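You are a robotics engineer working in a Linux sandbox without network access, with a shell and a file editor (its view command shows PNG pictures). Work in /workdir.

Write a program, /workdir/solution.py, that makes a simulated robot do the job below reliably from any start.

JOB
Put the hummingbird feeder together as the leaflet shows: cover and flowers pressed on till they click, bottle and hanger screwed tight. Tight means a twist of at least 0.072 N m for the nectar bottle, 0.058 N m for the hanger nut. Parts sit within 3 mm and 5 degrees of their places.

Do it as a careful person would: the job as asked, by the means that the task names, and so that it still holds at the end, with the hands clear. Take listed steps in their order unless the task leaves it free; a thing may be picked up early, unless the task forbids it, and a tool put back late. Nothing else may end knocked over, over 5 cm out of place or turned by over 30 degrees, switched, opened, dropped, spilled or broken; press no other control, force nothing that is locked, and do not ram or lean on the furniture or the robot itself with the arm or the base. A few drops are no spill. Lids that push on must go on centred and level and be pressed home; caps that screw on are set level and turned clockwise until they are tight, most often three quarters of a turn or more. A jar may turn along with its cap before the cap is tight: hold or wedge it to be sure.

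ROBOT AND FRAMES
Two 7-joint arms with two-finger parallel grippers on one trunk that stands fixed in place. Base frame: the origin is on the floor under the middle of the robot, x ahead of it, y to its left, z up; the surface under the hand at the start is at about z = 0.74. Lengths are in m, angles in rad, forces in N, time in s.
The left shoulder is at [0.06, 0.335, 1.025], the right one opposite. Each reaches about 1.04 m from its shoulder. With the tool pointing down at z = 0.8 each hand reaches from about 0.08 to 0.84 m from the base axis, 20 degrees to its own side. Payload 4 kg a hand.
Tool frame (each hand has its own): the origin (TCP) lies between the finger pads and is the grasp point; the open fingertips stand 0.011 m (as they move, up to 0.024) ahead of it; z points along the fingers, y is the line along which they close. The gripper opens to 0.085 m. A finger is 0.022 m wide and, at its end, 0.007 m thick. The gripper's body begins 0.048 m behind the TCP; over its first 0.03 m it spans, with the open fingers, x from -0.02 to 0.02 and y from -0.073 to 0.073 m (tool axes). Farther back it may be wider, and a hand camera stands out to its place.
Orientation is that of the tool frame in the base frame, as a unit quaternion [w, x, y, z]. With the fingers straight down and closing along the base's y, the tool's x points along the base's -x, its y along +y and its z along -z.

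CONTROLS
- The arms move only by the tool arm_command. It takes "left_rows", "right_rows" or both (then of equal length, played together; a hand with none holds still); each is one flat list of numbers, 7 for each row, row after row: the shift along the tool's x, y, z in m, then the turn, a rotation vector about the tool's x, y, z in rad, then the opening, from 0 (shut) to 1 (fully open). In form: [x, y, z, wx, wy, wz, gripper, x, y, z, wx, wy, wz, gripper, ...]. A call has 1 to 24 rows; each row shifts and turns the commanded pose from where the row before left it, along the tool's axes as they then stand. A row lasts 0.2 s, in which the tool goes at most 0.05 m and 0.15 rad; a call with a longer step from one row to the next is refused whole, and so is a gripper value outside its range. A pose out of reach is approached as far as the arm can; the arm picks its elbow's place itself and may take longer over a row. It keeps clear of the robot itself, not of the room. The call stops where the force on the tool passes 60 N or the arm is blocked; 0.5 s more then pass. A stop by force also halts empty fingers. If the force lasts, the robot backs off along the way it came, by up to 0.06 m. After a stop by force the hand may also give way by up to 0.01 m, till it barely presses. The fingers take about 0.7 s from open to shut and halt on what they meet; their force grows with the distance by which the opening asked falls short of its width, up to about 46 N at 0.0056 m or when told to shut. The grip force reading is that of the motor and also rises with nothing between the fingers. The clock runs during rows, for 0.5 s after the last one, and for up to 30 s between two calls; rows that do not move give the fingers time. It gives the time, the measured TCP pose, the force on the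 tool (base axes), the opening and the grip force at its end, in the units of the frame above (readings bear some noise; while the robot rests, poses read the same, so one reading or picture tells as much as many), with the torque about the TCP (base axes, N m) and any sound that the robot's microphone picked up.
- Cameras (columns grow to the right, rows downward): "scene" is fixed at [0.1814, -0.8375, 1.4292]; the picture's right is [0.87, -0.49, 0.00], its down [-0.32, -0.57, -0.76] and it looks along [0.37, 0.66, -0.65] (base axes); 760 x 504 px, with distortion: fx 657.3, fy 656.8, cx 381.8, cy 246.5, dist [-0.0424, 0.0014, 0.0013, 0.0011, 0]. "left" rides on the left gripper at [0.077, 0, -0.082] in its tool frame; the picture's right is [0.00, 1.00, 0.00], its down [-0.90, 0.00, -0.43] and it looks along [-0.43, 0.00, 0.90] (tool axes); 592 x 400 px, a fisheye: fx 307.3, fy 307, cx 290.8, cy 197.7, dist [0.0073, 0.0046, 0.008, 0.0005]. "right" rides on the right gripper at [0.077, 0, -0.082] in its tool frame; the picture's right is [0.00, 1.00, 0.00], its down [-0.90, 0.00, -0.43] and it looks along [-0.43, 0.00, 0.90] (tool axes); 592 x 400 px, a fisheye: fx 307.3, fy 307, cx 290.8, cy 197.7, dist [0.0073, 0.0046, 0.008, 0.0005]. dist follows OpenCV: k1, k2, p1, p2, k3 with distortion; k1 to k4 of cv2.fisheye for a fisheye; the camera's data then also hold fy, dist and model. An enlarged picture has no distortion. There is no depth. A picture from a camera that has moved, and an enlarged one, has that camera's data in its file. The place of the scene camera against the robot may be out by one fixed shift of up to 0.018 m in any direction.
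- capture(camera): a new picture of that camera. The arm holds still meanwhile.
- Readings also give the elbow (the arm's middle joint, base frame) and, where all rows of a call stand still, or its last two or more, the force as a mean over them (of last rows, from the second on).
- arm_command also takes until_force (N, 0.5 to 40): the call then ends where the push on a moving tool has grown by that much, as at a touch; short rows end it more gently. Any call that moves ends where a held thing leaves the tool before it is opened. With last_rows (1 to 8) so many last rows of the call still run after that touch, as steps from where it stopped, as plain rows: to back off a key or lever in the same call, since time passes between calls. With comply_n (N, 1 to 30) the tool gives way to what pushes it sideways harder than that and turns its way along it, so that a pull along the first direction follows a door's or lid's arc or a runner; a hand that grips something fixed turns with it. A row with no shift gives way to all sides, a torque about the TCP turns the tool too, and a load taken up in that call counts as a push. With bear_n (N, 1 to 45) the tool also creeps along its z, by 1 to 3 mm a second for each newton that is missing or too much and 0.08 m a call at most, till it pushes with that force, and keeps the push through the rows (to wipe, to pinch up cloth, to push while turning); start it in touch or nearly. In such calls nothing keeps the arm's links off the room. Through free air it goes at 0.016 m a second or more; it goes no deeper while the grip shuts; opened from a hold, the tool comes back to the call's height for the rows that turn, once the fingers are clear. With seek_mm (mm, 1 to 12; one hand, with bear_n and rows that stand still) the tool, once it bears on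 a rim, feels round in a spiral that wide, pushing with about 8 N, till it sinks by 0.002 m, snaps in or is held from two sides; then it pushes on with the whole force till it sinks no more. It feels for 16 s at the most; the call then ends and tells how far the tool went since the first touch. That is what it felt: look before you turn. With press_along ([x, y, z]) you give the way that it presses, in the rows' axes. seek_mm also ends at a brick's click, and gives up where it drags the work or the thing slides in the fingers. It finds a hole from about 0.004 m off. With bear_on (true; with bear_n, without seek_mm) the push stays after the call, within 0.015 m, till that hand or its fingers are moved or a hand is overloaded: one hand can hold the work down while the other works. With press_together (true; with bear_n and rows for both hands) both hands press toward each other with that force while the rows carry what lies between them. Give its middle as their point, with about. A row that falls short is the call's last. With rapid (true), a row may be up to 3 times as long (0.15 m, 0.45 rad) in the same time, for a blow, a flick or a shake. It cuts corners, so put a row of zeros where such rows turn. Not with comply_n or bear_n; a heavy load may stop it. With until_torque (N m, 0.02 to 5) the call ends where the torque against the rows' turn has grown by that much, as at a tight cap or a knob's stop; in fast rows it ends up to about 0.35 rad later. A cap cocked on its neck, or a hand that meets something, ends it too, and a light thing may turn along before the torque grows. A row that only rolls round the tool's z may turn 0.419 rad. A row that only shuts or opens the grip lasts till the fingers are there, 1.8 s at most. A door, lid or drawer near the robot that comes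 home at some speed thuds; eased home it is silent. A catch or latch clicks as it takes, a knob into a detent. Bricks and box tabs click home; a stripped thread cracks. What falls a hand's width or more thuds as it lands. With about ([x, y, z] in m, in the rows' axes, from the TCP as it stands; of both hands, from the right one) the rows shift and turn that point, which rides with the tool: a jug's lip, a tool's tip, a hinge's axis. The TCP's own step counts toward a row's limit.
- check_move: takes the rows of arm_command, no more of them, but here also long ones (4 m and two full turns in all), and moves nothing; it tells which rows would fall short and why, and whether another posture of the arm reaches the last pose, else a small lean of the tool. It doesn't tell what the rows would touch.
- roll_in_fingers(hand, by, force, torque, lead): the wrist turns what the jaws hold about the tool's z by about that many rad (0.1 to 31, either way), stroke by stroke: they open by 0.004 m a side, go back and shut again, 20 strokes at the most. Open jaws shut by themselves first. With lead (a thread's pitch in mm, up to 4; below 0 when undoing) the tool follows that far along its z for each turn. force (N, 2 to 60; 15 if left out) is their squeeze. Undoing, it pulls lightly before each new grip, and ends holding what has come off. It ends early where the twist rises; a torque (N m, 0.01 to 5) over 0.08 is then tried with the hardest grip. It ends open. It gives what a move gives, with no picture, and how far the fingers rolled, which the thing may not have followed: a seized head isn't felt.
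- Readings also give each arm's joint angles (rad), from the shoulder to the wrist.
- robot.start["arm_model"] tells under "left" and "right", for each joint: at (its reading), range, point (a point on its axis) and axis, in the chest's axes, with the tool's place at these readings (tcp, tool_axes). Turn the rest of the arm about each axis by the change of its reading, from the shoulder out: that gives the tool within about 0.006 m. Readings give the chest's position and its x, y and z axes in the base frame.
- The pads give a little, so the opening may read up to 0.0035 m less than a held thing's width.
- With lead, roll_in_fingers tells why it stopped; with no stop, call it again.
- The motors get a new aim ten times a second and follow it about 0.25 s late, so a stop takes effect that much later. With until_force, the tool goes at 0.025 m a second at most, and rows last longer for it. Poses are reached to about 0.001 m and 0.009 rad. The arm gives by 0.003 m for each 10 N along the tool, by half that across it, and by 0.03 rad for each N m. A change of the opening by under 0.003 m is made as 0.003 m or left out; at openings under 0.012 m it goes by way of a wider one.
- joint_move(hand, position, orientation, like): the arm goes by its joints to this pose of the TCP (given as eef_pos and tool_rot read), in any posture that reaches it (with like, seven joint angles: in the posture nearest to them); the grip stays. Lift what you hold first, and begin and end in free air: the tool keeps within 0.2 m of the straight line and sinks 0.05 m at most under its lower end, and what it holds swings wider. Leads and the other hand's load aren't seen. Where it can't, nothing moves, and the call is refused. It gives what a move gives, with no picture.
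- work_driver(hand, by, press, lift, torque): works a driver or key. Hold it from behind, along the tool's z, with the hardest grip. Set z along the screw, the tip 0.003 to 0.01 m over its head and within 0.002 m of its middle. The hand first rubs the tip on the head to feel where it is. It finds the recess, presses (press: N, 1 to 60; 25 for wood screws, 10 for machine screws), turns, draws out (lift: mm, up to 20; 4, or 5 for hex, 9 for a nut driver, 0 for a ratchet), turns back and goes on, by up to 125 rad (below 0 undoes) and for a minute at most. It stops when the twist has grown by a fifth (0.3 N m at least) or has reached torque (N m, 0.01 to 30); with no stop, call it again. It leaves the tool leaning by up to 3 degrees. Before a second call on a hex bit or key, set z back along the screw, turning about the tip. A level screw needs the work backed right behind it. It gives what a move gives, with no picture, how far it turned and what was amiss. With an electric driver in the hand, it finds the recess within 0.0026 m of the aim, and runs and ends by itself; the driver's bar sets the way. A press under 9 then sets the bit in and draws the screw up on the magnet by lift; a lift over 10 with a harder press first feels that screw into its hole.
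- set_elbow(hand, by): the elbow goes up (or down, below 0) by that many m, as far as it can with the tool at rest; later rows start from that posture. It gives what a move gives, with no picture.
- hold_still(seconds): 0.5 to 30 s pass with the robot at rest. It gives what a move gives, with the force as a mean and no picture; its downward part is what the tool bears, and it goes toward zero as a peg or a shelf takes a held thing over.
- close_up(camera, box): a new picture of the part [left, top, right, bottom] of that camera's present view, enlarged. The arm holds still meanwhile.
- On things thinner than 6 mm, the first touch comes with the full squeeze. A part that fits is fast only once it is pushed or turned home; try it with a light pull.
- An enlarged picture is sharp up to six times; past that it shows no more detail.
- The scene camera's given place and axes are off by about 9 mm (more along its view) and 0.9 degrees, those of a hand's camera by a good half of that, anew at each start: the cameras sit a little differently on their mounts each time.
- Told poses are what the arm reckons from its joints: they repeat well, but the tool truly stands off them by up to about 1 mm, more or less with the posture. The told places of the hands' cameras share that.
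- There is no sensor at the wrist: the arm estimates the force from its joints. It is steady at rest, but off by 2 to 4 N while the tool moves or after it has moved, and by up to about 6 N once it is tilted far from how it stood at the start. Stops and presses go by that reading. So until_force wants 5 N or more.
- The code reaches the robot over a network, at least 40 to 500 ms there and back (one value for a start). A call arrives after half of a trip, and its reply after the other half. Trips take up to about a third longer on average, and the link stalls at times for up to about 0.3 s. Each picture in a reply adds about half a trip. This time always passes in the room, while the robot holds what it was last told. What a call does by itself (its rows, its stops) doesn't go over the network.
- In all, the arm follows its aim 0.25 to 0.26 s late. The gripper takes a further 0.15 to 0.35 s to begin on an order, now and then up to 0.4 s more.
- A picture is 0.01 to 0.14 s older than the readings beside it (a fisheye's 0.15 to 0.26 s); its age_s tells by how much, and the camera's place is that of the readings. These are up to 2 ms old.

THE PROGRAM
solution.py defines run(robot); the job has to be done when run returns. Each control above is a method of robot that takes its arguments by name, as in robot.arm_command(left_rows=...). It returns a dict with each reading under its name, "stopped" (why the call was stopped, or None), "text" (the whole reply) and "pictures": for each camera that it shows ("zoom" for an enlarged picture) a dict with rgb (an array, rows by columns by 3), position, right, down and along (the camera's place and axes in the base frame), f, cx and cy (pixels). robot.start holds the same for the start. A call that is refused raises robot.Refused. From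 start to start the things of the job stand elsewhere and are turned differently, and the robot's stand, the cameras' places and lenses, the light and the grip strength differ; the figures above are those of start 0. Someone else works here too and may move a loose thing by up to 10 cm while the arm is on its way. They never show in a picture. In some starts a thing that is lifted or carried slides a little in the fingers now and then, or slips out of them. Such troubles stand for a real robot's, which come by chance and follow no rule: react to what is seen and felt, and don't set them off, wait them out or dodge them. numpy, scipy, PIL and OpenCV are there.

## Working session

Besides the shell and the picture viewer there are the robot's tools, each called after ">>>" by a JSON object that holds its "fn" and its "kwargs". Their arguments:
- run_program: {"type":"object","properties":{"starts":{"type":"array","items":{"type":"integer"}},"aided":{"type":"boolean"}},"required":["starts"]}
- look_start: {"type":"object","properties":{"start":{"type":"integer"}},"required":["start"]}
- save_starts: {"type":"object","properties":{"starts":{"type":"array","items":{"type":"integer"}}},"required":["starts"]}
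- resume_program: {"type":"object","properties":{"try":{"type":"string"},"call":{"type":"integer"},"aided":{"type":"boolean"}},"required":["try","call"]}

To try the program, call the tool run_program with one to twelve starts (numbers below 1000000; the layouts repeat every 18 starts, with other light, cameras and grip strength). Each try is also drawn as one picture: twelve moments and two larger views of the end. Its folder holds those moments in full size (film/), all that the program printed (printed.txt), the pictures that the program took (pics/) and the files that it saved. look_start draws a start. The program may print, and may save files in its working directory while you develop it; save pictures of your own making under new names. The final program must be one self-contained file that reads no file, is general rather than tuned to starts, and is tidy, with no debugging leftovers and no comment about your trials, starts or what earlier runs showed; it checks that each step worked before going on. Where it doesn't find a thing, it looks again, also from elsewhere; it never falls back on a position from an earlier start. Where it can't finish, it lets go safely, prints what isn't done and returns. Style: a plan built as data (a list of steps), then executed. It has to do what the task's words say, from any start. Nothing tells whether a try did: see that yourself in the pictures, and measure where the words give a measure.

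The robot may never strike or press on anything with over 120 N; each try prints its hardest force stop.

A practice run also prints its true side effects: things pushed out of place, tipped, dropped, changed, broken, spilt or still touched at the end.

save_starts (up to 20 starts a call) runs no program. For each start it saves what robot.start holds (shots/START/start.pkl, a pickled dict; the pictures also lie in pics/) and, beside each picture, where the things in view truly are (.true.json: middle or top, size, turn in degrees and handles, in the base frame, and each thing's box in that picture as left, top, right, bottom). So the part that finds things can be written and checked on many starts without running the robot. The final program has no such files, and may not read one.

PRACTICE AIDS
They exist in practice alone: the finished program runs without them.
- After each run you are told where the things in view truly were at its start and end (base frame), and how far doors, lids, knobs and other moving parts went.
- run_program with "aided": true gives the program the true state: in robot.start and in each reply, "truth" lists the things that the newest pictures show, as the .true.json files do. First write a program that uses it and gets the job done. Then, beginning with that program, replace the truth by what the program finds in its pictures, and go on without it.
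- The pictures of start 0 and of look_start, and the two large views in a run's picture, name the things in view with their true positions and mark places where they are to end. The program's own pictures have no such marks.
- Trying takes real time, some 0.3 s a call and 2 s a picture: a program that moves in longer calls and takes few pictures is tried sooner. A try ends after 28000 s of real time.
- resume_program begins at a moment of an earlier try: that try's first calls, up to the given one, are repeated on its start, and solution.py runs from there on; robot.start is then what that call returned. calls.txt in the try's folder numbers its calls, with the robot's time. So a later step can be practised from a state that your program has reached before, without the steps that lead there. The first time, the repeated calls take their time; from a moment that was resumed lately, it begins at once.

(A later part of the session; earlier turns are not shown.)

```bash
cd /workdir; cat dev/src/b_vision.py
```

```text
# ------------------------------------------------------------------------------- pictures

CAMERA = pose((0.077, 0, -0.0813), turn([0, -25.5 * DEG, 0]) @ turn(90 * DEG * UP))


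class Eye:
    """A hand camera: its lens, its error on the mount and the colour it gives the table."""

    def __init__(self, picture):
        self.lens = picture
        self.mount = np.eye(4)
        self.calibrated = False
        self.wood = None


def project(lens, camera, points):
    local = (points - camera[:3, 3]) @ camera[:3, :3]
    centre = np.array([lens["cx"], lens["cy"]])
    if lens.get("model") != "fisheye":
        return local[..., :2] / np.maximum(local[..., 2:], 0.003) * lens["f"] + centre
    radius = np.maximum(norm(local[..., :2], axis=-1, keepdims=True), 1e-9)
    slant = np.arctan2(radius, local[..., 2:])
    bent = slant * np.polyval([*lens["dist"][::-1], 1], np.minimum(slant, 1.3) ** 2)
    return local[..., :2] / radius * bent * [lens["f"], lens["fy"]] + centre


def chroma(rgb):
    """Redness and blueness against green, which do not depend on the brightness."""
    logs = np.log(rgb + 8.0)
    return logs[..., 0] - logs[..., 1], logs[..., 2] - logs[..., 1]


def has_colour(rgb, colour, wood):
    red, blue = chroma(rgb)
    red, blue = red - wood[0], blue - wood[1]
    if colour == "red":
        return (red + 1.5 * np.maximum(blue, 0) > 0.43) & (red > 0.17) & (blue > -0.35)
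    if colour == "green":
        return (red + 0.7 * np.minimum(blue, 0) < -0.27) & (red < -0.07) & (blue < 0.14)
    if colour == "yellow":
        return (blue < -0.38) & (red > -0.2) & (red < 0.5)
    lit = rgb[..., 1] > 0.45 * wood[2]
    if colour == "white":
        return (blue - red > 0.19) & (red > -0.3) & lit
    if colour == "glass":
        return (blue - red > 0.2) & (red < -0.1) & lit
    if colour == "brown":
        return (red > 0.13) & (red < 0.6) & (blue > -0.55) & (rgb[..., 1] < 0.62 * wood[2])
    return (abs(red) < 0.22) & (blue > -0.3) & (blue - red < 0.19) & (rgb[..., 1] > 0.3 * wood[2])


class View:
    """A picture from a hand camera, with the hand and its load that stand in front of it."""

    def __init__(self, picture, eye, opening):
        self.picture, self.eye = picture, eye
        self.rgb = cv2.GaussianBlur(picture["rgb"].astype(np.float32), (0, 0), 0.7)
        self.told = pose(picture["position"],
                         np.array([picture["right"], picture["down"], picture["along"]]).T)
        self.tool = self.told @ inv(CAMERA)
        self.screens = [Body("hand", self.tool,
                             [p for p in hand_shape(opening) if p.tag != "rear"])]

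    @property
    def camera(self):
        return self.told @ self.eye.mount

    def project(self, points):
        return project(self.picture, self.camera, points)

    def sample(self, pixels):
        pixels = pixels.astype(np.float32)
        return cv2.remap(self.rgb, pixels[..., 0], pixels[..., 1], cv2.INTER_LINEAR,
                         borderMode=cv2.BORDER_CONSTANT)

    def pixels_per_metre(self, point):
        return self.picture["f"] / ((point - self.camera[:3, 3]) @ self.camera[:3, 2])

    def level_shift(self, point, pixels):
        """The level shift of a point that moves it by so many pixels in an enlarged picture."""
        lens, camera = self.picture, self.camera
        seen = (self.project(point) + pixels - [lens["cx"], lens["cy"]]) / lens["f"]
        ray = camera[:3, :3] @ [*seen, 1]
        return camera[:3, 3] + ray * (point[2] - camera[2, 3]) / ray[2] - point


Painted = namedtuple("Painted", "piece points pixels hull")


def paint(view, bodies, scale=1.0):
    """Paints the bodies' pieces from far to near. Each pixel tells its piece, or -1."""
    height, width = np.round(np.array(view.rgb.shape[:2]) * scale).astype(int)
    canvas = np.full((height, width), -1, np.int16)
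    painted = []
    for body in bodies:
        points = body.points()
        pixels = np.clip(view.project(points), -4000, 4000)
        starts = np.cumsum([0] + [len(p.points) for p in body.pieces])
        facing = np.sign(body.axis @ (view.camera[:3, 3] - body.middle()))
        for index in np.argsort([facing * p.level for p in body.pieces], kind="stable"):
            span = slice(starts[index], starts[index + 1])
            hull = cv2.convexHull(pixels[span].astype(np.float32), returnPoints=False)[:, 0]
            corners = ((pixels[span][hull] + 0.5) * scale - 0.5) * 16
            cv2.fillConvexPoly(canvas, np.round(corners).astype(np.int32), len(painted), shift=4)
            painted.append(Painted(body.pieces[index], points[span], pixels[span], hull))
    return canvas, painted


def outline(view, body, tags):
    """Points on the body's visible colour borders, with their normals in the picture."""
    canvas, painted = paint(view, [body] + view.screens)
    colours = np.array([p.piece.colour for p in painted] + [""])
    edges = [(np.full(len(p.hull), number), p.points[p.hull], np.roll(p.points[p.hull], -1, 0),
              p.pixels[p.hull], np.roll(p.pixels[p.hull], -1, 0))
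             for number, p in enumerate(painted[:len(body.pieces)])
             if tags is None or p.piece.tag in tags]
    owner, begin, end, first, last = (np.concatenate(column) for column in zip(*edges))
    length = np.maximum(norm(last - first, axis=1), 1e-6)
    run = np.concatenate([[0], np.cumsum(length)])
    marks = np.arange(2, run[-1], 4.0)
    edge = np.searchsorted(run, marks) - 1
    share = ((marks - run[edge]) / length[edge])[:, None]
    points = begin[edge] + share * (end - begin)[edge]
    pixels = first[edge] + share * (last - first)[edge]
    normals = ((last - first) / length[:, None])[edge, ::-1] * [1, -1]
    keep = np.all((pixels > 5) & (pixels < np.array(canvas.shape[::-1]) - 6), axis=1)
    owner, points, pixels, normals = owner[edge][keep], points[keep], pixels[keep], normals[keep]
    inner, outer = (canvas[tuple(np.round(pixels + step * normals).astype(int).T[::-1])]
                    for step in (-2.5, 2.5))
    keep = (colours[inner] == colours[owner]) & (colours[outer] != colours[owner]) & (outer < owner)
    return points[keep], normals[keep], colours[owner[keep]]


def find_edges(view, pixels, normals, colours, reach):
    """How far along each normal the border of that colour lies, and whether there is one."""
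    steps = np.arange(-reach - 3, reach + 3.01, 0.5)
    profiles = view.sample(pixels[:, None] + normals[:, None] * steps[None, :, None])
    slope = norm(gaussian_filter1d(profiles, 1.4, axis=1, order=1), axis=2)
    inner, outer = profiles[:, :-12], profiles[:, 12:]
    border = np.zeros(inner.shape[:2], bool)
    for colour in set(colours):
        rows = colours == colour
        if colour == "dark":
            darker = inner[rows, :, 0] < 0.62 * outer[rows, :, 0]
            for round_it in ("red", "yellow"):
                border[rows] |= has_colour(outer[rows], round_it, view.eye.wood) & (
                    darker | ~has_colour(inner[rows], round_it, view.eye.wood))
        else:
            border[rows] = (has_colour(inner[rows], colour, view.eye.wood)
                            & ~has_colour(outer[rows], colour, view.eye.wood))
    strength = slope[:, 6:-6] * border * np.exp(-0.5 * (steps[6:-6] / reach) ** 2)
    best = np.argmax(strength, axis=1) + 6
    before, peak, after = (slope[np.arange(len(best)), best + k] for k in (-1, 0, 1))
    fine = 0.25 * (before - after) / np.minimum(before - 2 * peak + after, -1e-6)
    return steps[best] + np.clip(fine, -0.5, 0.5), border.any(axis=1)


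# A body laid over a picture, with the lengths of its outline that lie on an edge and off one.
Match = namedtuple("Match", "body found missed")


def trusted(match, share=0.6, length=15 * MM):
    return match.found > length and match.found > share * (match.found + match.missed)


def align(views, body, slack, pivot=None, tags=None, reaches=(5, 2.5, 1.2, 0.8), mount_slack=None):
    """Moves the body till its outline lies on the edges in the pictures.

    slack tells how far it may shift (mm) and turn (degrees) along the axes of the pivot pose.
    With mount_slack the camera's error on its mount is solved for as well.
    """
    eye = views[0].eye
    pivot = pose(body.middle()) if pivot is None else pivot
    units = np.array([MM] * 3 + [DEG] * 3)
    spread = np.concatenate([np.multiply(part, units) for part in (slack, mount_slack) if part])
    first_mount = eye.mount

    def motion(x):
        return pivot @ pose(x[:3], turn(x[3:6])) @ inv(pivot)

    def mount(x):
        return first_mount @ pose(x[6:9], turn(x[9:])) if mount_slack else first_mount

    def misfit(x, sightings):
        move, error = motion(x), mount(x)
        return np.concatenate([
            np.sum((project(view.picture, view.told @ error, apply(move, points)) - edges)
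                   * normals, axis=1) / scale
            for view, points, normals, edges, scale in sightings])

    x = np.zeros(len(spread))
    for reach in reaches:
        eye.mount, move, sightings, spacings, total = mount(x), motion(x), [], [], 0.0
        for view in views:
            now = body.at(move @ body.place)
            scale = view.pixels_per_metre(now.middle())
            points, normals, colours = outline(view, now, tags)
            if len(points) == 0:
                continue
            pixels = view.project(points)
            offsets, seen = find_edges(view, pixels, normals, colours, max(3, reach * MM * scale))
            sightings.append((view, apply(inv(move), points[seen]), normals[seen],
                              (pixels + offsets[:, None] * normals)[seen], scale))
            spacings += [4 / scale] * int(seen.sum())
            total += 4 / scale * len(points)
        if len(spacings) < 6:
            eye.mount = first_mount
            return Match(body, 0.0, max(total, MM))
        softness = max(0.25, reach / 4) * MM
        shares = np.array(spacings) / max(4 * MM, total / (16 * len(views)))
        for _ in range(5):
            residual = misfit(x, sightings)
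            slopes = np.stack([misfit(x + 0.01 * step, sightings) - residual
                               for step in np.diag(spread)], axis=1) / 0.01
            weights = shares / (softness ** 2 + residual ** 2)
            x = x - spread * np.linalg.solve(
                slopes.T @ (weights[:, None] * slopes) + np.eye(len(x)),
                slopes.T @ (weights * residual) + x / spread)
    eye.mount = mount(x)
    found = float(np.sum(np.array(spacings)[abs(misfit(x, sightings)) < 0.75 * MM]))
    return Match(body.at(motion(x) @ body.place), found, total - found)


def follow(view, body, slack, pivot):
    """Aligns a body, but keeps its height along the pivot's z unless its size speaks against it."""
    match = align([view], body, slack, pivot, reaches=(9, 5, 2.5, 1.2, 0.8))
    slide = (match.body.position - body.position) @ pivot[:3, 2]
    if abs(slide) < max(MM, 30 * MM ** 2 / body.radius):
        match = align([view], body, (*slack[:2], 0.1, *slack[3:]), pivot, reaches=(9, 5, 2.5, 1.2, 0.8))
    return match


def overlaps(view, guesses, reach, known=()):
    """Slides each guess over the table to where its colours fit; gives (score, body) pairs."""
    scale = 0.25
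    small = cv2.resize(view.rgb, None, fx=scale, fy=scale, interpolation=cv2.INTER_AREA)
    hidden = paint(view, [*known, *view.screens], scale)[0] >= 0
    margin = int(np.ceil(reach * view.pixels_per_metre(guesses[0].middle()) * scale))
    masks = {}
    results = []
    for guess in guesses:
        canvas, painted = paint(view, [guess], scale)
        colours = np.array([p.piece.colour for p in painted] + [""])
        scores, total = 0.0, 0
        for colour in set(colours) - {"", "dark"}:
            inside = (colours == colour)[canvas].astype(np.uint8)
            band = cv2.dilate(inside, np.ones((3, 3)), iterations=4) - inside
            if not (inside.any() and band.any()):
                continue
            if colour not in masks:
                mask = np.where(hidden, 0.4, has_colour(small, colour, view.eye.wood))
                masks[colour] = np.pad(mask.astype(np.float32), margin, constant_values=0.4)
            weights = inside / inside.sum() - band / band.sum()
            scores = scores + inside.sum() * cv2.matchTemplate(
                masks[colour], weights.astype(np.float32), cv2.TM_CCORR)
            total += inside.sum()
        _, score, _, where = cv2.minMaxLoc(scores / total) if total else (0, 0, 0, (0, 0))
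        shift = view.level_shift(guess.middle(), (np.array(where) - margin) / scale)
        results.append((score, guess.at(shifted(guess.place, shift))))
    return results


def best_first(scored):
    return sorted(scored, key=lambda entry: -entry[0])


def best_spin(view, body, reach):
    """The body slid and turned about its own axis to where its colours fit best."""
    period = PERIODS.get(body.kind, 1) if body.pieces is SHAPES[body.kind] else 360
    return best_first(overlaps(view, [body.spun(by * DEG) for by in range(0, period, 6)],
                               reach))[0][1]


def best_match(matches, share=0.6):
    """The body of the trusted match that explains most, an upright one in case of doubt."""
    good = [(match.found - 2 * match.missed + 0.02 * (match.body.tilt < 0.1), match.body)
            for match in matches if trusted(match, share)]
    return best_first(good)[0][1] if good else None


def resting(kind, spot, support=TABLE):
    """The ways in which a part can rest with its main colour at a spot."""
    guesses = []
    for tilt in RESTS.get(kind, (0,)):
        period = PERIODS.get(kind, 1) if tilt in (0, 180) else 360
        for yaw in np.arange(0, period, 5 if period == 60 else 12):
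            body = Body(kind, pose(axes=turn(yaw * DEG * UP) @ turn([tilt * DEG, 0, 0])))
            shift = [*(spot - body.middle(COLOURS[kind]))[:2], support - body.bottom]
            guesses.append(body.at(shifted(body.place, shift)))
    return guesses


def settle(view, body):
    """Lays a resting body exactly over the picture."""
    lying = 5 * DEG < body.tilt < 175 * DEG
    height, lean = (2, 10) if lying and body.kind == "flower" else (0.2, 0.5 if lying else 0.05)
    if not view.eye.calibrated:
        height = 5
    plain = not lying and body.kind not in PERIODS and len(body.pieces) == len(SHAPES[body.kind])
    return align([view], body, (8, 8, height, lean, lean, 0.01 if plain else 10))


def recognise(view, guesses, reach):
    """The guess that explains most of the picture, laid exactly over it; None if none does."""
    ranked = best_first(overlaps(view, guesses, reach))
    matches = {}
    for score, body in ranked:
        family = body.kind, round(body.tilt / (20 * DEG)), round(body.position[2] / 0.02)
        if family not in matches and score > max(0.25, ranked[0][0] - 0.2):
            matches[family] = settle(view, body)
    return best_match(matches.values())


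def attitudes(kind):
    """A part in all the attitudes in which it may have fallen."""
    wide = kind in ("ring", "cover", "guard")
    step = 8 if wide or kind == "bottle" else 20
    return [Body(kind, pose(axes=turn(tilt * heading(yaw)))).spun(spin * DEG)
            for tilt in np.arange(0, 45 if wide else 181, step) * DEG
            for yaw in np.linspace(0, 2 * np.pi, 1 + int(360 / step * np.sin(tilt)), False)
            for spin in ((0, 45, 90, 135) if kind == "nut" else (0,))]


def crossing(views, points):
    """The point nearest to the lines of sight to these points, and how far they miss it."""
    rays = [point - view.camera[:3, 3] for view, point in zip(views, points)]
    across = [np.eye(3) - np.outer(ray, ray) / (ray @ ray) for ray in rays]
    centre = np.linalg.solve(sum(across) + 1e-3 * np.eye(3),
                             sum(a @ p for a, p in zip(across, points)) + 1e-3 * points[0])
    return centre, norm(across[0] @ (points[0] - centre))


def recognise_astray(views, kind, spot, reach, known, hints):
    """A part in any attitude and at any height, from two pictures; None if it is not there."""
    guesses = attitudes(kind)
    for sample, span in ((guesses[::3], reach), (guesses, 0.015)):
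        sample, scored = [guess.centred(spot) for guess in sample], []
        for pair in zip(*(overlaps(view, sample, span, known) for view in views)):
            centre, miss = crossing(views, [body.middle() for _, body in pair])
            scored.append((pair[0][0] + pair[1][0] - miss / 0.03, pair[0][1].centred(centre)))
        ranked = [body for _, body in best_first(scored)]
        spot = ranked[0].middle()
    tried, matches = [], []
    for body in ranked:
        if len(tried) < 6 and all(angle(body.axis, other.axis) > 12 * DEG for other in tried):
            tried.append(body)
    for body in [*tried, *hints]:
        body = align(views, body, (6, 6, 6, 10, 10, 10), reaches=(9, 5)).body
        body = body.at(pose(body.position, best_spin(views[0], body, 0.002).place[:3, :3]))
        match = align(views, body, (6, 6, 6, 10, 10, 10), reaches=(6, 3, 2, 1.2, 0.8))
        if match.body.bottom > TABLE - 3 * MM:
            matches.append(match)
    return best_match(matches, 0.55)


CELL = 2 * MM
GRID = np.stack(np.meshgrid(np.arange(0.24, 1.0, CELL), np.arange(-0.66, 0.66, CELL),
                            TABLE + 0.01, indexing="ij"), axis=-1)[:, :, 0]


class TableMap:
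    """A whole picture of a hand camera, spread out on the table."""

    def __init__(self, view):
        self.view = view
        self.pixels = view.project(GRID).astype(np.float32)
        self.rgb = view.sample(self.pixels)
        self.hidden = self.covered(view.screens, 8)
        self.hidden[[0, -1]] = self.hidden[:, [0, -1]] = True
        if view.eye.wood is None:
            seen = self.rgb[~self.hidden]
            view.eye.wood = np.median([*chroma(seen), seen[:, 1]], axis=1)

    def covered(self, bodies, margin):
        """The cells that lie behind these bodies or outside the picture."""
        canvas = (paint(self.view, bodies)[0] >= 0).astype(np.uint8)
        canvas = cv2.dilate(canvas, np.ones((3, 3)), iterations=margin)
        return cv2.remap(canvas, self.pixels, None, cv2.INTER_NEAREST, borderValue=1) > 0

    def patches(self, colour, left_out):
        """The connected patches of a colour as masks, the largest first."""
        mask = has_colour(self.rgb, colour, self.view.eye.wood) & ~left_out
        mask = cv2.morphologyEx(mask.astype(np.uint8), cv2.MORPH_CLOSE, np.ones((3, 3)))
        _, labels, stats, _ = cv2.connectedComponentsWithStats(mask)
        areas = stats[1:, cv2.CC_STAT_AREA] * CELL ** 2
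        return [labels == k + 1 for k in np.argsort(-areas) if areas[k] > 120 * MM ** 2]

    def leaflet(self):
        """The leaflet, by the straight near edge of the largest white patch; or None."""
        paper = self.patches("white", self.hidden)
        if not paper or paper[0].sum() * CELL ** 2 < 0.006:
            return None
        across = np.flatnonzero(paper[0].any(axis=0))
        front = GRID[paper[0].argmax(axis=0)[across], across]
        lines = []
        for yaw in np.arange(-20, 21) * DEG:
            depth = front @ heading(yaw)
            close = abs(depth[:, None] - depth) < 4 * MM
            lines.append((front[close[close.sum(axis=1).argmax()]], yaw))
        foot, yaw = max(lines, key=lambda line: len(line[0]))
        if len(foot) * CELL < 0.12:
            return None
        return Body("leaflet", pose([*foot[0, :2], TABLE], turn(yaw * UP)),
                    leaflet_shape(norm(foot[-1] - foot[0])))
```

```bash
cd /workdir; cat dev/src/c_arm.py
```

```text
# ----------------------------------------------------------------------------------- arms

FULL_OPENING = 0.085
WRIST = 0.3095
HOME_JOINTS = [-0.75, 0.22, -0.68, 1.72, 0.14, 1.25, 1.61]


class Link:
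    """The line to the robot. It keeps the newest readings and counts the clicks heard."""

    def __init__(self, robot):
        self.robot, self.readings = robot, robot.start
        self.clicks, self.at_rest = 0, True

    def call(self, control, **arguments):
        try:
            reply = getattr(self.robot, control)(**arguments)
        except self.robot.Refused as refusal:
            raise Setback(f"{control} was refused: {refusal}") from None
        if "left_eef_pos" in reply:
            self.readings, self.at_rest = reply, control == "hold_still"
        heard = str(reply.get("heard"))
        self.clicks += heard.count("snap") + heard.count("click") - heard.count("pop")
        return reply

    def picture(self, control, **arguments):
        """A picture is older than its pose, so the arms have to come to rest before it."""
        if not self.at_rest:
            self.call("hold_still", seconds=0.7)
        pictures = self.call(control, **arguments)["pictures"]
        return pictures.get("zoom") or pictures[arguments["camera"]]


class Arm:
    """One arm with its gripper, its camera and the load that it holds (in its tool frame)."""

    def __init__(self, link, name):
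        self.link, self.name = link, name
        self.side = 1 if name == "left" else -1
        self.shoulder = np.array([0.06, 0.335 * self.side, 1.025])
        self.home = pose((0.38, 0.46 * self.side, 1.06), downward(self.side * 90 * DEG))
        self.eye = Eye(link.readings["pictures"][name])
        self.aim, self.opening = self.tool, FULL_OPENING
        self.load = self.grip = None

    def reading(self, name):
        return np.array(self.link.readings[f"{self.name}_{name}"])

    @property
    def tool(self):
        axes = Rotation.from_quat(np.roll(self.reading("tool_rot"), -1)).as_matrix()
        return pose(self.reading("eef_pos"), axes)

    @property
    def width(self):
        return float(self.reading("gripper_width"))

    @property
    def held(self):
        """The load in the base frame."""
        return self.load.at(self.tool @ self.load.place)

    def points(self, opening=None):
        """Points on the hand and its load, in the tool frame."""
        parts = [part.points for part in hand_shape(opening or self.width)]
        return np.vstack(parts + ([self.load.points()[::3]] if self.load else []))

    def posture(self, tool):
        """A pose's lean from the vertical, its yaw, and that yaw from the wrist's mid-range."""
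        ahead = ahead_of(tool)
        wrist = backed(tool, WRIST)[:3, 3] - self.shoulder
        middle = np.arctan2(wrist[1], wrist[0]) + self.side * 163 * DEG
        twist = wrap(np.arctan2(ahead[1], ahead[0]) - middle)
        return swing(-UP, tool[:3, 2]), middle + twist, twist

    def strain(self, tool):
        """0 for an easy pose, 1 at the end of the arm's range."""
        reach = norm(backed(tool, WRIST)[:3, 3] - self.shoulder)
        return max(ramp(reach, 0.67, 0.728), ramp(reach, 0.32, 0.26),
                   ramp(abs(self.posture(tool)[2]), 115 * DEG, 168 * DEG),
                   ramp(-self.side * tool[1, 3], 0.08, 0.25))

    def rows(self, poses, pace, turn_pace):
        rows, here = [], self.aim
        for target in poses:
            distance, bend = difference(here, target)
            count = max(1, int(np.ceil(max(distance / pace, bend / turn_pace))))
            step = (target[:3, 3] - here[:3, 3]) / count
            vector = turn_vector(here[:3, :3].T @ target[:3, :3]) / count
            for _ in range(count):
                rows.append([*(step @ here[:3, :3]), *vector, self.opening / FULL_OPENING])
                here = pose(here[:3, 3] + step, here[:3, :3] @ turn(vector))
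        return rows

    def send(self, control, rows, **options):
        options[f"{self.name}_rows"] = np.ravel(rows).tolist()
        return self.link.call(control, **options)

    def can_reach(self, poses):
        rows = self.rows(poses, np.inf, np.inf)
        return "every row is in reach" in self.send("check_move", rows)["text"]

    def move(self, *poses, pace=0.048, **options):
        """Goes through the poses in straight lines. Tells whether it ended at a touch."""
        rows, stop = self.rows(poses, pace, 0.145), None
        while rows and not stop:
            stop, rows = self.send("arm_command", rows[:24], **options)["stopped"], rows[24:]
        distance, bend = difference(self.tool, poses[-1])
        self.aim = self.tool
        if stop and "left the tool" in stop:
            self.load = None
            raise Setback("the part slipped out of the fingers")
        if stop and not ("seek_mm" in options or "as much as was asked" in stop):
            raise Setback(stop)
        if stop or "bear_n" in options:
            return bool(stop)
        if distance > 8 * MM or bend > 4 * DEG:
            raise Setback(f"the {self.name} arm fell short")
        if distance < 1.5 * MM and bend < 1 * DEG:
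            self.aim = between(self.tool, poses[-1], 0.5)
        return False

    def press(self, force, rows=8, **options):
        """Bears straight down with that force."""
        along = (-UP @ self.aim[:3, :3]).tolist()
        self.move(*[self.aim] * rows, bear_n=force, press_along=along, **options)

    def set_opening(self, opening):
        self.opening = opening
        self.move(self.aim)

    def swing_home(self):
        """Goes home by the joints, which also brings the arm into its usual posture."""
        quaternion = np.roll(Rotation.from_matrix(self.home[:3, :3]).as_quat(), 1)
        self.link.call("joint_move", hand=self.name, position=self.home[:3, 3].tolist(),
                       orientation=quaternion.tolist(), like=HOME_JOINTS)
        self.aim = self.tool

    def mean_twist(self):
        """The torque about the vertical, as a mean that evens out the noise."""
        readings = []
        for _ in range(6):
            self.link.call("hold_still", seconds=0.5)
            readings.append(self.reading("wrist_torque")[2])
        return np.mean(readings)

    def capture(self):
        return View(self.link.picture("capture", camera=self.name), self.eye, self.width)

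    def zoom(self, points, margin):
        """An enlarged picture of these points and a margin round them."""
        camera = self.tool @ CAMERA @ self.eye.mount
        pixels = project(self.eye.lens, camera, points)
        low, high = pixels.min(axis=0), pixels.max(axis=0)
        scale = self.eye.lens["f"] / norm(points.mean(axis=0) - camera[:3, 3])
        half = np.maximum((high - low) / 2 + margin * scale, 50)
        box = np.clip([(low + high) / 2 - half, (low + high) / 2 + half], 0,
                      self.eye.lens["rgb"].shape[1::-1])
        if np.any(box[1] - box[0] < 30):
            raise Setback("the part is out of the camera's view")
        picture = self.link.picture("close_up", camera=self.name, box=box.astype(int).ravel().tolist())
        return View(picture, self.eye, self.width)


# ----------------------------------------------------------------------------- free space

def nearby(columns, points, margin):
    """The columns that come within a margin of the points' bounding box."""
    low, high = points.min(axis=0) - margin, points.max(axis=0) + margin
    outside = np.maximum(low[:2] - columns[:, :2], columns[:, :2] - high[:2]).max(axis=1)
    return columns[(outside < columns[:, 2]) & (columns[:, 3] > low[2])]


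def gaps(points, columns):
    """How far each point is beside each column, and how far over it."""
    beside = np.hypot(points[:, :1] - columns[:, 0], points[:, 1:2] - columns[:, 1])
    return beside - columns[:, 2], points[:, 2:] - columns[:, 3]


def clearance(points, columns, enough=0.04):
    beside, over = gaps(points, nearby(columns, points, enough))
    return np.min(np.maximum(beside, over), initial=enough)


def lift_needed(points, columns):
    beside, over = gaps(points, nearby(columns, points, 0.018))
    return max(0.0, 0.018 - np.min(over[beside < 0.012], initial=points[:, 2].min() - TABLE))


def lifted_path(arm, corners, points, columns):
    """Poses through the corners (position, lean, yaw), raised over what stands in the way.

    They come with a cost for strain, for length and for carrying a load high or over things.
    """
    states = [corners[0]]
    for first, last in zip(corners, corners[1:]):
        change = last - first
        rows = max(norm(change[:3]) / 0.04, (norm(change[3:6]) + abs(change[6])) / 0.14)
        states += list(np.linspace(first, last, 2 * int(rows) + 3)[1:])
    poses = [pose(state[:3], turn(state[3:6]) @ downward(state[6])) for state in states]
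    lifts = np.array([lift_needed(apply(tool, points), columns) for tool in poses])
    levels = np.array([tool[2, 3] for tool in poses])
    needed = maximum_filter1d(np.where(lifts > 0, levels + lifts, 0), 5)
    heights = np.maximum(levels, needed)
    heights = np.minimum(np.maximum.accumulate(heights),
                         np.maximum.accumulate(heights[::-1])[::-1])
    path = [shifted(tool, rise * UP) for tool, rise in zip(poses, heights - levels)][::2]
    cost = max(map(arm.strain, path)) + len(path) / 100
    if not arm.load:
        return path, cost + 4 * (heights - levels).max()
    middles = np.array([apply(tool, arm.load.middle()) for tool in poses])
    under = np.where(gaps(middles, columns)[0] < 0.01, columns[:, 3] - TABLE, 0)
    return path, cost + 2 * under.max(axis=1, initial=0).sum() + 0.3 * (heights - levels.min()).sum()


def route(arm, goal, columns, opening=None, detours=()):
    """Poses that take the hand and its load to the goal without touching anything."""
    start, end = (np.hstack([tool[:3, 3], *arm.posture(tool)[:2]]) for tool in (arm.aim, goal))
    points = arm.points(opening and max(opening, arm.width))
    inward = np.array([0.42, 0.15 * arm.side, max(start[2], end[2])])
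    ways = [[start, end]] + [[start, np.hstack([spot, start[3:]]), np.hstack([spot, end[3:]]), end]
                             for spot in (start[:3], end[:3], inward)]
    for spot in detours:
        before, after = norm(spot[:2] - start[:2]), norm(end[:2] - spot[:2])
        corner = (start * after + end * before) / (before + after)
        ways.append([start, np.hstack([spot[:2], min(start[2], end[2]), corner[3:]]), end])
    paths = []
    for corners in ways:
        paths.append(lifted_path(arm, corners, points, columns))
        if paths[-1][1] < max(arm.strain(arm.aim), arm.strain(goal)) + (0.2 if arm.load else 0.6):
            break
    path = min(paths, key=lambda entry: entry[1])[0]
    if path[0][2, 3] > start[2] + MM:
        path.insert(0, path[0])
    if path[-1][2, 3] > end[2] + MM:
        path += [path[-1], goal]
    return path
```

```bash
cd /workdir; cat dev/src/d_bench.py
```

```text
# ------------------------------------------------------------------------------ the bench

YAWS = np.arange(24) * 15 * DEG

# Places from which the left hand surveys the table, as x, y, yaw and tilt; the right hand
# takes their mirror images. Those after the first two serve when a part is still missing.
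LOOK_OUTS = [(0.64, 0.27, 5, 18), (0.46, 0.30, 5, 0), (0.50, 0.16, 75, 0), (0.60, 0.36, 150, 0),
             (0.42, 0.10, 170, 0), (0.68, 0.12, 10, 15)]

# Views that calibrate a camera: the wrist's yaw, distance, slant and the aim beside the target.
CALIBRATION_VIEWS = [(-120, 0.32, 40, 0), (-90, 0.2, 25, 0.1), (-40, 0.18, 20, -0.09),
                     (40, 0.34, 3, 0), (80, 0.18, 25, 0.09), (120, 0.2, 28, -0.09)]

# A way to do something: the arm travels to the stage and goes on through the poses.
Option = namedtuple("Option", "cost arm stage poses detail", defaults=[(), None])


def vantage(point, yaw, distance, slant):
    """The tool pose whose camera sees the point from that far and that slant from above."""
    axes = downward(yaw, max(0.0, slant - 28 * DEG))
    camera = point + distance * (np.cos(slant) * UP - np.sin(slant) * heading(yaw))
    return pose(camera - axes @ CAMERA[:3, 3], axes)


def holding(load, yaw, foot, up=None):
    """The tool pose that stands the load upright (or with its direction up) at that point."""
    axes = downward(yaw)
    axes = turn(swing(axes @ (load.axis if up is None else up), UP)) @ axes
    return pose(foot - axes @ load.position, axes)


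def grasps(part, grip):
    """The tool poses for a grip on a part, each with a cost for being askew."""
    sideways = grip.floor is None
    if sideways:
        slants = range(60, 121, 6) if part.kind == "bottle" else range(78, 121, 6)
    elif part.kind == "flower" and part.tilt > 10 * DEG:
        slants = range(-180, 180, 9)
    else:
        slants = range(-24, 25, 6)
    spins = {"nut": (90, 270) if sideways else (0, 180),
             "ring": [30 + 60 * k + d for k in range(6) for d in (-12, 0, 12)]}
    for spin, slant in itertools.product(spins.get(part.kind, range(0, 360, 15)), slants):
        frame = part.place @ pose(axes=turn(spin * DEG * UP))
        axes = frame[:3, :3] @ turn([0, slant * DEG, 0]) @ downward(0)
        tilt, askew = angle(axes[:, 2], -UP), abs(slant - 90 * sideways) * DEG
        if tilt > 56 * DEG or abs(axes[2, 1]) > 0.3:
            continue
        past = grip.past
        if not sideways and askew < 25 * DEG:
            past = min(past, (grip.height - grip.floor - 11 * np.sin(askew)) / np.cos(askew))
        for rim in {grip.rim, -grip.rim}:
            point = apply(frame, np.array([0, rim, grip.height]) * MM)
            tool = backed(pose(point, axes), fingertip(grip.width * MM) - past * MM)
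            yield 2 * askew + 0.5 * tilt + 2 * abs(axes[2, 1]), tool


class Bench:
    """The things on the table as last seen, and the two arms that handle them."""

    def __init__(self, robot):
        self.link = Link(robot)
        self.arms = [Arm(self.link, name) for name in ("left", "right")]
        self.things, self.charts = [], []
        self.area = np.zeros((0, 1, 2), np.float32)

    def other(self, arm):
        return self.arms[arm is self.arms[0]]

    def all_of(self, kind):
        return [body for body in self.things if body.kind == kind]

    def missing(self, wanted):
        return wanted - Counter(body.kind for body in self.things)

    def inside(self, spot):
        """How far a spot lies inside the area over which things have been seen to stand."""
        return cv2.pointPolygonTest(self.area, tuple(map(float, spot[:2])), True)

    def replace(self, old, new):
        self.things[self.things.index(old)] = new
        return new

    def columns(self, arm=None, without=()):
        """What stands in the way of an arm."""
        bodies = [body for body in self.things if body not in without]
        if arm and self.other(arm).load:
            bodies.append(Body("hand", self.other(arm).tool, hand_shape(self.other(arm).width)))
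        return np.vstack([np.zeros((0, 4))] + [body.columns() for body in bodies])

    # Getting about

    def travel(self, arm, goal):
        arm.move(*route(arm, goal, self.columns(arm)))

    def detours(self, arm):
        """Spots over the table by which a load can be taken round the feeder."""
        if not arm.load or arm.grip.rim:
            return []
        around = [feeder.position + (0.115 + arm.load.radius) * heading(yaw)
                  for feeder in self.all_of("basin") for yaw in YAWS[::2]]
        return [spot for spot in around if self.inside(spot) > 0]

    def park(self, arm):
        if difference(arm.tool, arm.home)[0] > 0.02:
            self.travel(arm, arm.home)

    def approach(self, options, points, without=(), room=0.008, opening=None):
        """Takes the best option that leaves the points room and is in reach, up to its stage."""
        obstacles = {arm: self.columns(arm, without) for arm in self.arms}
        ranked = []
        for option in options:
            arm, poses = option.arm, [option.stage, *option.poses]
            strain = max(map(arm.strain, poses))
            if strain >= 1:
                continue
            clouds = [apply(tool, points) for tool in poses]
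            gap = min(clearance(cloud, obstacles[arm]) for cloud in clouds)
            if gap > room / 8 and min(cloud[:, 2].min() for cloud in clouds) > TABLE - MM / 2:
                effort = (0.3 * difference(arm.aim, option.stage)[0]
                          + 0.06 * abs(arm.posture(arm.aim)[1] - arm.posture(option.stage)[1]))
                ranked.append((option.cost + strain + 2 * ramp(gap, room, 0) + effort, option))
        refused = []
        for _, option in sorted(ranked, key=lambda entry: entry[0]):
            arm, stage = option.arm, option.stage
            if len(refused) > 15 or any(arm is other and difference(stage, tool)[1] < 12 * DEG
                                        for other, tool in refused):
                continue
            path = route(arm, stage, self.columns(arm), opening, self.detours(arm))
            if arm.can_reach([*path[::-1 - len(path) // 14][::-1], *option.poses]):
                if not self.other(arm).load:
                    self.park(self.other(arm))
                arm.opening = opening or arm.opening
                arm.move(*path)
                return option
            refused.append((arm, stage))
        raise Setback("no free way within reach")

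    # Looking

    def survey(self, wanted):
        """Finds the wanted things anew. Gives each with the picture that it was found in."""
        sightings, self.charts = {}, []
        for number, (x, y, yaw, tilt) in enumerate(LOOK_OUTS):
            for arm in self.arms:
                if number < 2 or self.missing(wanted):
                    if number >= 2:
                        self.park(self.other(arm))
                    arm.opening = FULL_OPENING
                    self.travel(arm, pose((x, y * arm.side, 1.06),
                                          downward(yaw * arm.side * DEG, tilt * DEG)))
                    sightings.update(self.scan(arm, wanted))
        standing = self.columns()[:, None, :2].astype(np.float32)
        if len(standing):
            self.area = cv2.convexHull(np.vstack([self.area, standing]))
        return sightings

    def scan(self, arm, wanted):
        """Looks closely at each patch of colour that no known thing accounts for."""
        chart = TableMap(arm.capture())
        self.charts.append(chart)
        leaflet = chart.leaflet()
        self.things += [leaflet] if leaflet else []
        cut = cv2.dilate(chart.hidden.astype(np.uint8), np.ones((3, 3))) > 0
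        for colour in dict.fromkeys(COLOURS.values()):
            tried = chart.hidden | chart.covered(self.all_of("leaflet"), 4)
            while True:
                kinds = [kind for kind in self.missing(wanted) if COLOURS[kind] == colour]
                known = [body for body in self.things if body.kind != "leaflet"
                         and (colour, body.kind) != ("white", "flower")]
                patches = chart.patches(colour, tried | chart.covered(known, 3))
                if not (kinds and patches):
                    break
                found = None if (patches[0] & cut).any() else self.examine(arm, patches[0], kinds)
                if found:
                    self.things.append(found[0])
                    yield found
                else:
                    tried = tried | patches[0]

    def examine(self, arm, patch, kinds):
        """Which of these parts makes a patch of colour, and the picture that shows it."""
        spot = GRID[patch].mean(axis=0)
        size = norm(GRID[patch] - spot, axis=1).max()
        if size > 3 * max(Body(kind, np.eye(4)).radius for kind in kinds):
            return None
        view = arm.zoom(GRID[patch], 0.1 if "bottle" in kinds and size < 0.06 else 0.03)
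        guesses = [guess for kind in kinds for guess in resting(kind, spot)]
        body = recognise(view, guesses, max(0.03, 0.6 * size))
        if body is None or self.has_twin(body) or any(
                norm((body.middle() - other.position)[:2]) < 0.6 * other.radius
                for other in self.all_of("basin") + self.all_of("holder")):
            return None
        return body, view

    def has_twin(self, body):
        return any(norm(body.middle() - twin.middle()) < 0.015 for twin in self.all_of(body.kind))

    def showing(self, colour):
        """What the known things show of a colour."""
        shown = [body.only(lambda p: p.colour in (colour, "glass") or p.tag == "leaflet")
                 for body in self.things]
        return [body for body in shown if body.pieces]

    def leads(self, kind):
        """Spots where the survey saw a part's colour on or among other things, likeliest first."""
        colour, seen = COLOURS[kind], []
        for chart in self.charts:
            for patch in chart.patches(colour, chart.hidden | chart.covered(self.showing(colour), 3)):
                spot = GRID[patch].mean(axis=0)
                size = norm(GRID[patch] - spot, axis=1).max()
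                if size < 4 * Body(kind, np.eye(4)).radius and self.inside(spot) > -0.12:
                    seen.append((patch.sum(), spot))
        leads = []
        for _, spot in best_first((sum(area for area, other in seen if norm(other - spot) < 0.03), spot)
                                  for _, spot in seen):
            if all(norm(spot - other) > 0.05 for other in leads):
                leads.append(spot)
        return leads[:3]

    def look_from(self, point, distances, slants, arms, cost=lambda yaw: 0):
        """Takes a camera to where it sees a point from such a distance and slant."""
        options = [Option(cost(yaw) + rank / 10, arm, vantage(point, yaw, distance, slant * DEG))
                   for rank, (distance, slant) in enumerate(itertools.product(distances, slants))
                   for yaw in YAWS for arm in arms]
        return self.approach(options, arms[0].points(FULL_OPENING), room=0.04,
                             opening=FULL_OPENING).arm

    def search(self, kind, spot, reach, hints=()):
        """Looks from two sides for a part that may lie any way, also on other things."""
        margin = reach + Body(kind, np.eye(4)).radius
        spot, distances = spot + 0.01 * UP, (0.22 + margin / 2, 0.3 + margin / 2)
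        arm = self.look_from(spot, distances, (22, 12, 32), self.arms)
        views, first = [arm.zoom(spot[None], margin)], ahead_of(arm.tool)
        self.look_from(spot, distances, (22, 12, 32), [arm],
                       lambda yaw: 2 * max(-0.5, heading(yaw) @ first))
        views.append(arm.zoom(spot[None], margin))
        body = recognise_astray(views, kind, spot, reach, self.showing(COLOURS[kind]), hints)
        if body and not self.has_twin(body):
            self.things.append(body)

    def calibrate(self, arm, target):
        """Finds how the camera sits on its mount from pictures of a thing from all round."""
        target = target.at(pose([*target.position[:2], TABLE]))
        views = []
        _, yaw, off_middle = arm.posture(pose(target.position, downward(0)))
        for twist, distance, slant, beside in CALIBRATION_VIEWS:
            options = []
            for turned, more, steeper in itertools.product((-20, 0, 20), (0, 0.06), (-15, 0, 15)):
                way = yaw - off_middle + (twist + turned) * arm.side * DEG
                point = target.middle() + beside * heading(way + np.pi / 2)
                options.append(Option(abs(turned) / 40 + more * 4 + abs(steeper) / 20, arm,
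                                      vantage(point, way, distance + more, (slant + steeper) * DEG)))
            self.approach(options, arm.points(), room=0.04)
            views.append(arm.zoom(target.points(), 0.015))
        match = align(views, target, (8, 8, 0.3, 0.1, 0.1, 0.01), reaches=(12, 5, 2.5, 1.2, 0.8),
                      mount_slack=(5, 5, 5, 0.6, 0.6, 0.6))
        if not trusted(match, 0.7):
            arm.eye.mount = np.eye(4)
            raise Setback(f"the {arm.name} camera's pictures do not agree")
        arm.eye.calibrated = True
        return match.body

    def locate(self, arm, part):
        """Measures a part from just over it."""
        view, seen = arm.zoom(part.points(), 0.02), None
        if part.bottom < TABLE + 3 * MM:
            seen = recognise(view, resting(part.kind, part.middle(COLOURS[part.kind])), 0.02)
        seen = seen or best_match([follow(view, part, (4, 4, 4, 3, 3, 4), pose(part.middle()))], 0.4)
        if seen is None:
            raise Setback(f"the {part.kind} is no longer where it was")
        return self.replace(part, seen)

    # Handling

    def reach_for(self, part, grip, arms):
        options = [Option(cost, arm, backed(tool, 0.06), [backed(tool, 0.025), tool])
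                   for cost, tool in grasps(part, grip) for arm in arms]
        hand = hand_shape(grip.opening * MM, grip.width * MM)
        return self.approach(options, np.vstack([piece.points for piece in hand]), [part],
                             opening=grip.opening * MM)

    def pick(self, part, arms):
        """Closes a hand on the part, by its side if it is a lying bottle or nut."""
        arm = self.reach_for(part, grip_for(part), arms).arm
        part = self.locate(arm, part)
        grip = grip_for(part)
        grasp = self.reach_for(part, grip, [arm]).poses[-1]
        arm.move(grasp, until_force=10)
        if difference(arm.tool, grasp)[0] > 2.5 * MM:
            raise Setback(f"the fingers met something on their way to the {part.kind}")
        arm.set_opening(grip.shut * MM)
        if abs(arm.width / MM - grip.width) > min(3.2, 0.7 * grip.width):
            raise Setback(f"the fingers missed the {part.kind}")
        self.things.remove(part)
        arm.load, arm.grip = part.at(inv(arm.tool) @ part.place), grip
        return arm

    def draw_out(self, arm):
        """Slides the load out from under anything that overhangs it."""
        points, columns = arm.held.points() + 3 * MM * UP, self.columns(arm)
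        if clearance(points, columns[columns[:, 3] > points[:, 2].max()]) < 1.5 * MM:
            shift = max(map(heading, YAWS), key=lambda way: clearance(points + 0.02 * way, columns))
            if clearance(points + 0.02 * shift, columns) > 1.5 * MM:
                raised = shifted(arm.aim, 3 * MM * UP)
                arm.move(raised, shifted(raised, 0.02 * shift), pace=0.005)

    def release(self, arm, distance=0.05):
        """Opens the fingers and draws them back. Gives the part as it was held last."""
        part, arm.load = arm.held, None
        arm.set_opening(arm.grip.opening * MM)
        arm.move(backed(arm.aim, distance))
        return part

    def open_spots(self, without=()):
        """Spots well inside the area that the things span, with the room round each."""
        cells = GRID[::5, ::5].reshape(-1, 3) * [1, 1, 0] + TABLE * UP
        columns = self.columns(without=without)
        return [(cell, gaps(cell[None], columns)[0].min()) for cell in cells
                if self.inside(cell) > 0.045]

    def put_down(self, arm, places=None):
        """Sets the load on the table, as nearly upright as the hand can."""
        load = arm.load
        slant = angle(load.axis, -UP)
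        tilt = min(RESTS.get(load.kind, (0,)),
                   key=lambda rest: rest + 999 * (abs(slant - rest * DEG) > 55 * DEG)) * DEG
        up = turn(swing(load.axis, -UP) * tilt / max(slant, 1e-9)) @ load.axis
        if places is None:
            here, size = arm.held.middle(), norm(load.points() - load.middle(), axis=1).max()
            spots_near = sorted((norm(cell - here) + max(0, size + 0.05 - room) * 3, *cell)
                                for cell, room in self.open_spots() if room > size + 0.012)
            places = [np.array(entry[1:]) for entry in spots_near[:120:8]]
        options = []
        for (rank, place), yaw in itertools.product(enumerate(places), YAWS):
            tool = holding(load, yaw, place, up)
            set_down = load.at(tool @ load.place)
            shift = [*(place - set_down.middle())[:2], TABLE - set_down.bottom]
            tool = shifted(tool, shift)
            options.append(Option(rank / 20, arm, shifted(tool, 0.025 * UP),
                                  [tool, backed(tool, 0.05)]))
        final = self.approach(options, arm.points(arm.grip.opening * MM), room=0.02).poses[0]
        arm.move(shifted(final, -8 * MM * UP), until_force=5, pace=0.004)
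        self.things.append(self.release(arm))
        return self.things[-1]

    def hand_over(self, giver, feeder):
        """Holds the load upright over free table for the other hand to take from above."""
        taker, load = self.other(giver), giver.load
        top = TOP_GRIPS[load.kind].height * MM + 0.08
        options = []
        for x, y, height in itertools.product(np.arange(0.38, 0.64, 0.06), np.arange(-0.2, 0.3, 0.1),
                                              (0.87, 0.92, 1.0)):
            foot = np.array([x, y * giver.side, height - giver.grip.height * MM])
            waiting = pose(foot + top * UP, downward(taker.side * 163 * DEG))
            if norm((foot - feeder.position)[:2]) > 0.17 and taker.strain(waiting) < 0.7:
                for yaw in giver.side * np.arange(90, 151, 15) * DEG:
                    tool = holding(load, yaw, foot)
                    options.append(Option(6 * height + taker.strain(waiting), giver, tool,
                                          [backed(tool, 0.1)]))
        self.approach(options, giver.points(FULL_OPENING), room=0.04)
        self.things.append(giver.held)
        self.pick(self.things[-1], [taker])
        self.release(giver, 0.1)
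        self.park(giver)
        return taker


def grip_for(part):
    lying = part.tilt > 45 * DEG and part.kind in SIDE_GRIPS
    return (SIDE_GRIPS if lying else TOP_GRIPS)[part.kind]
```

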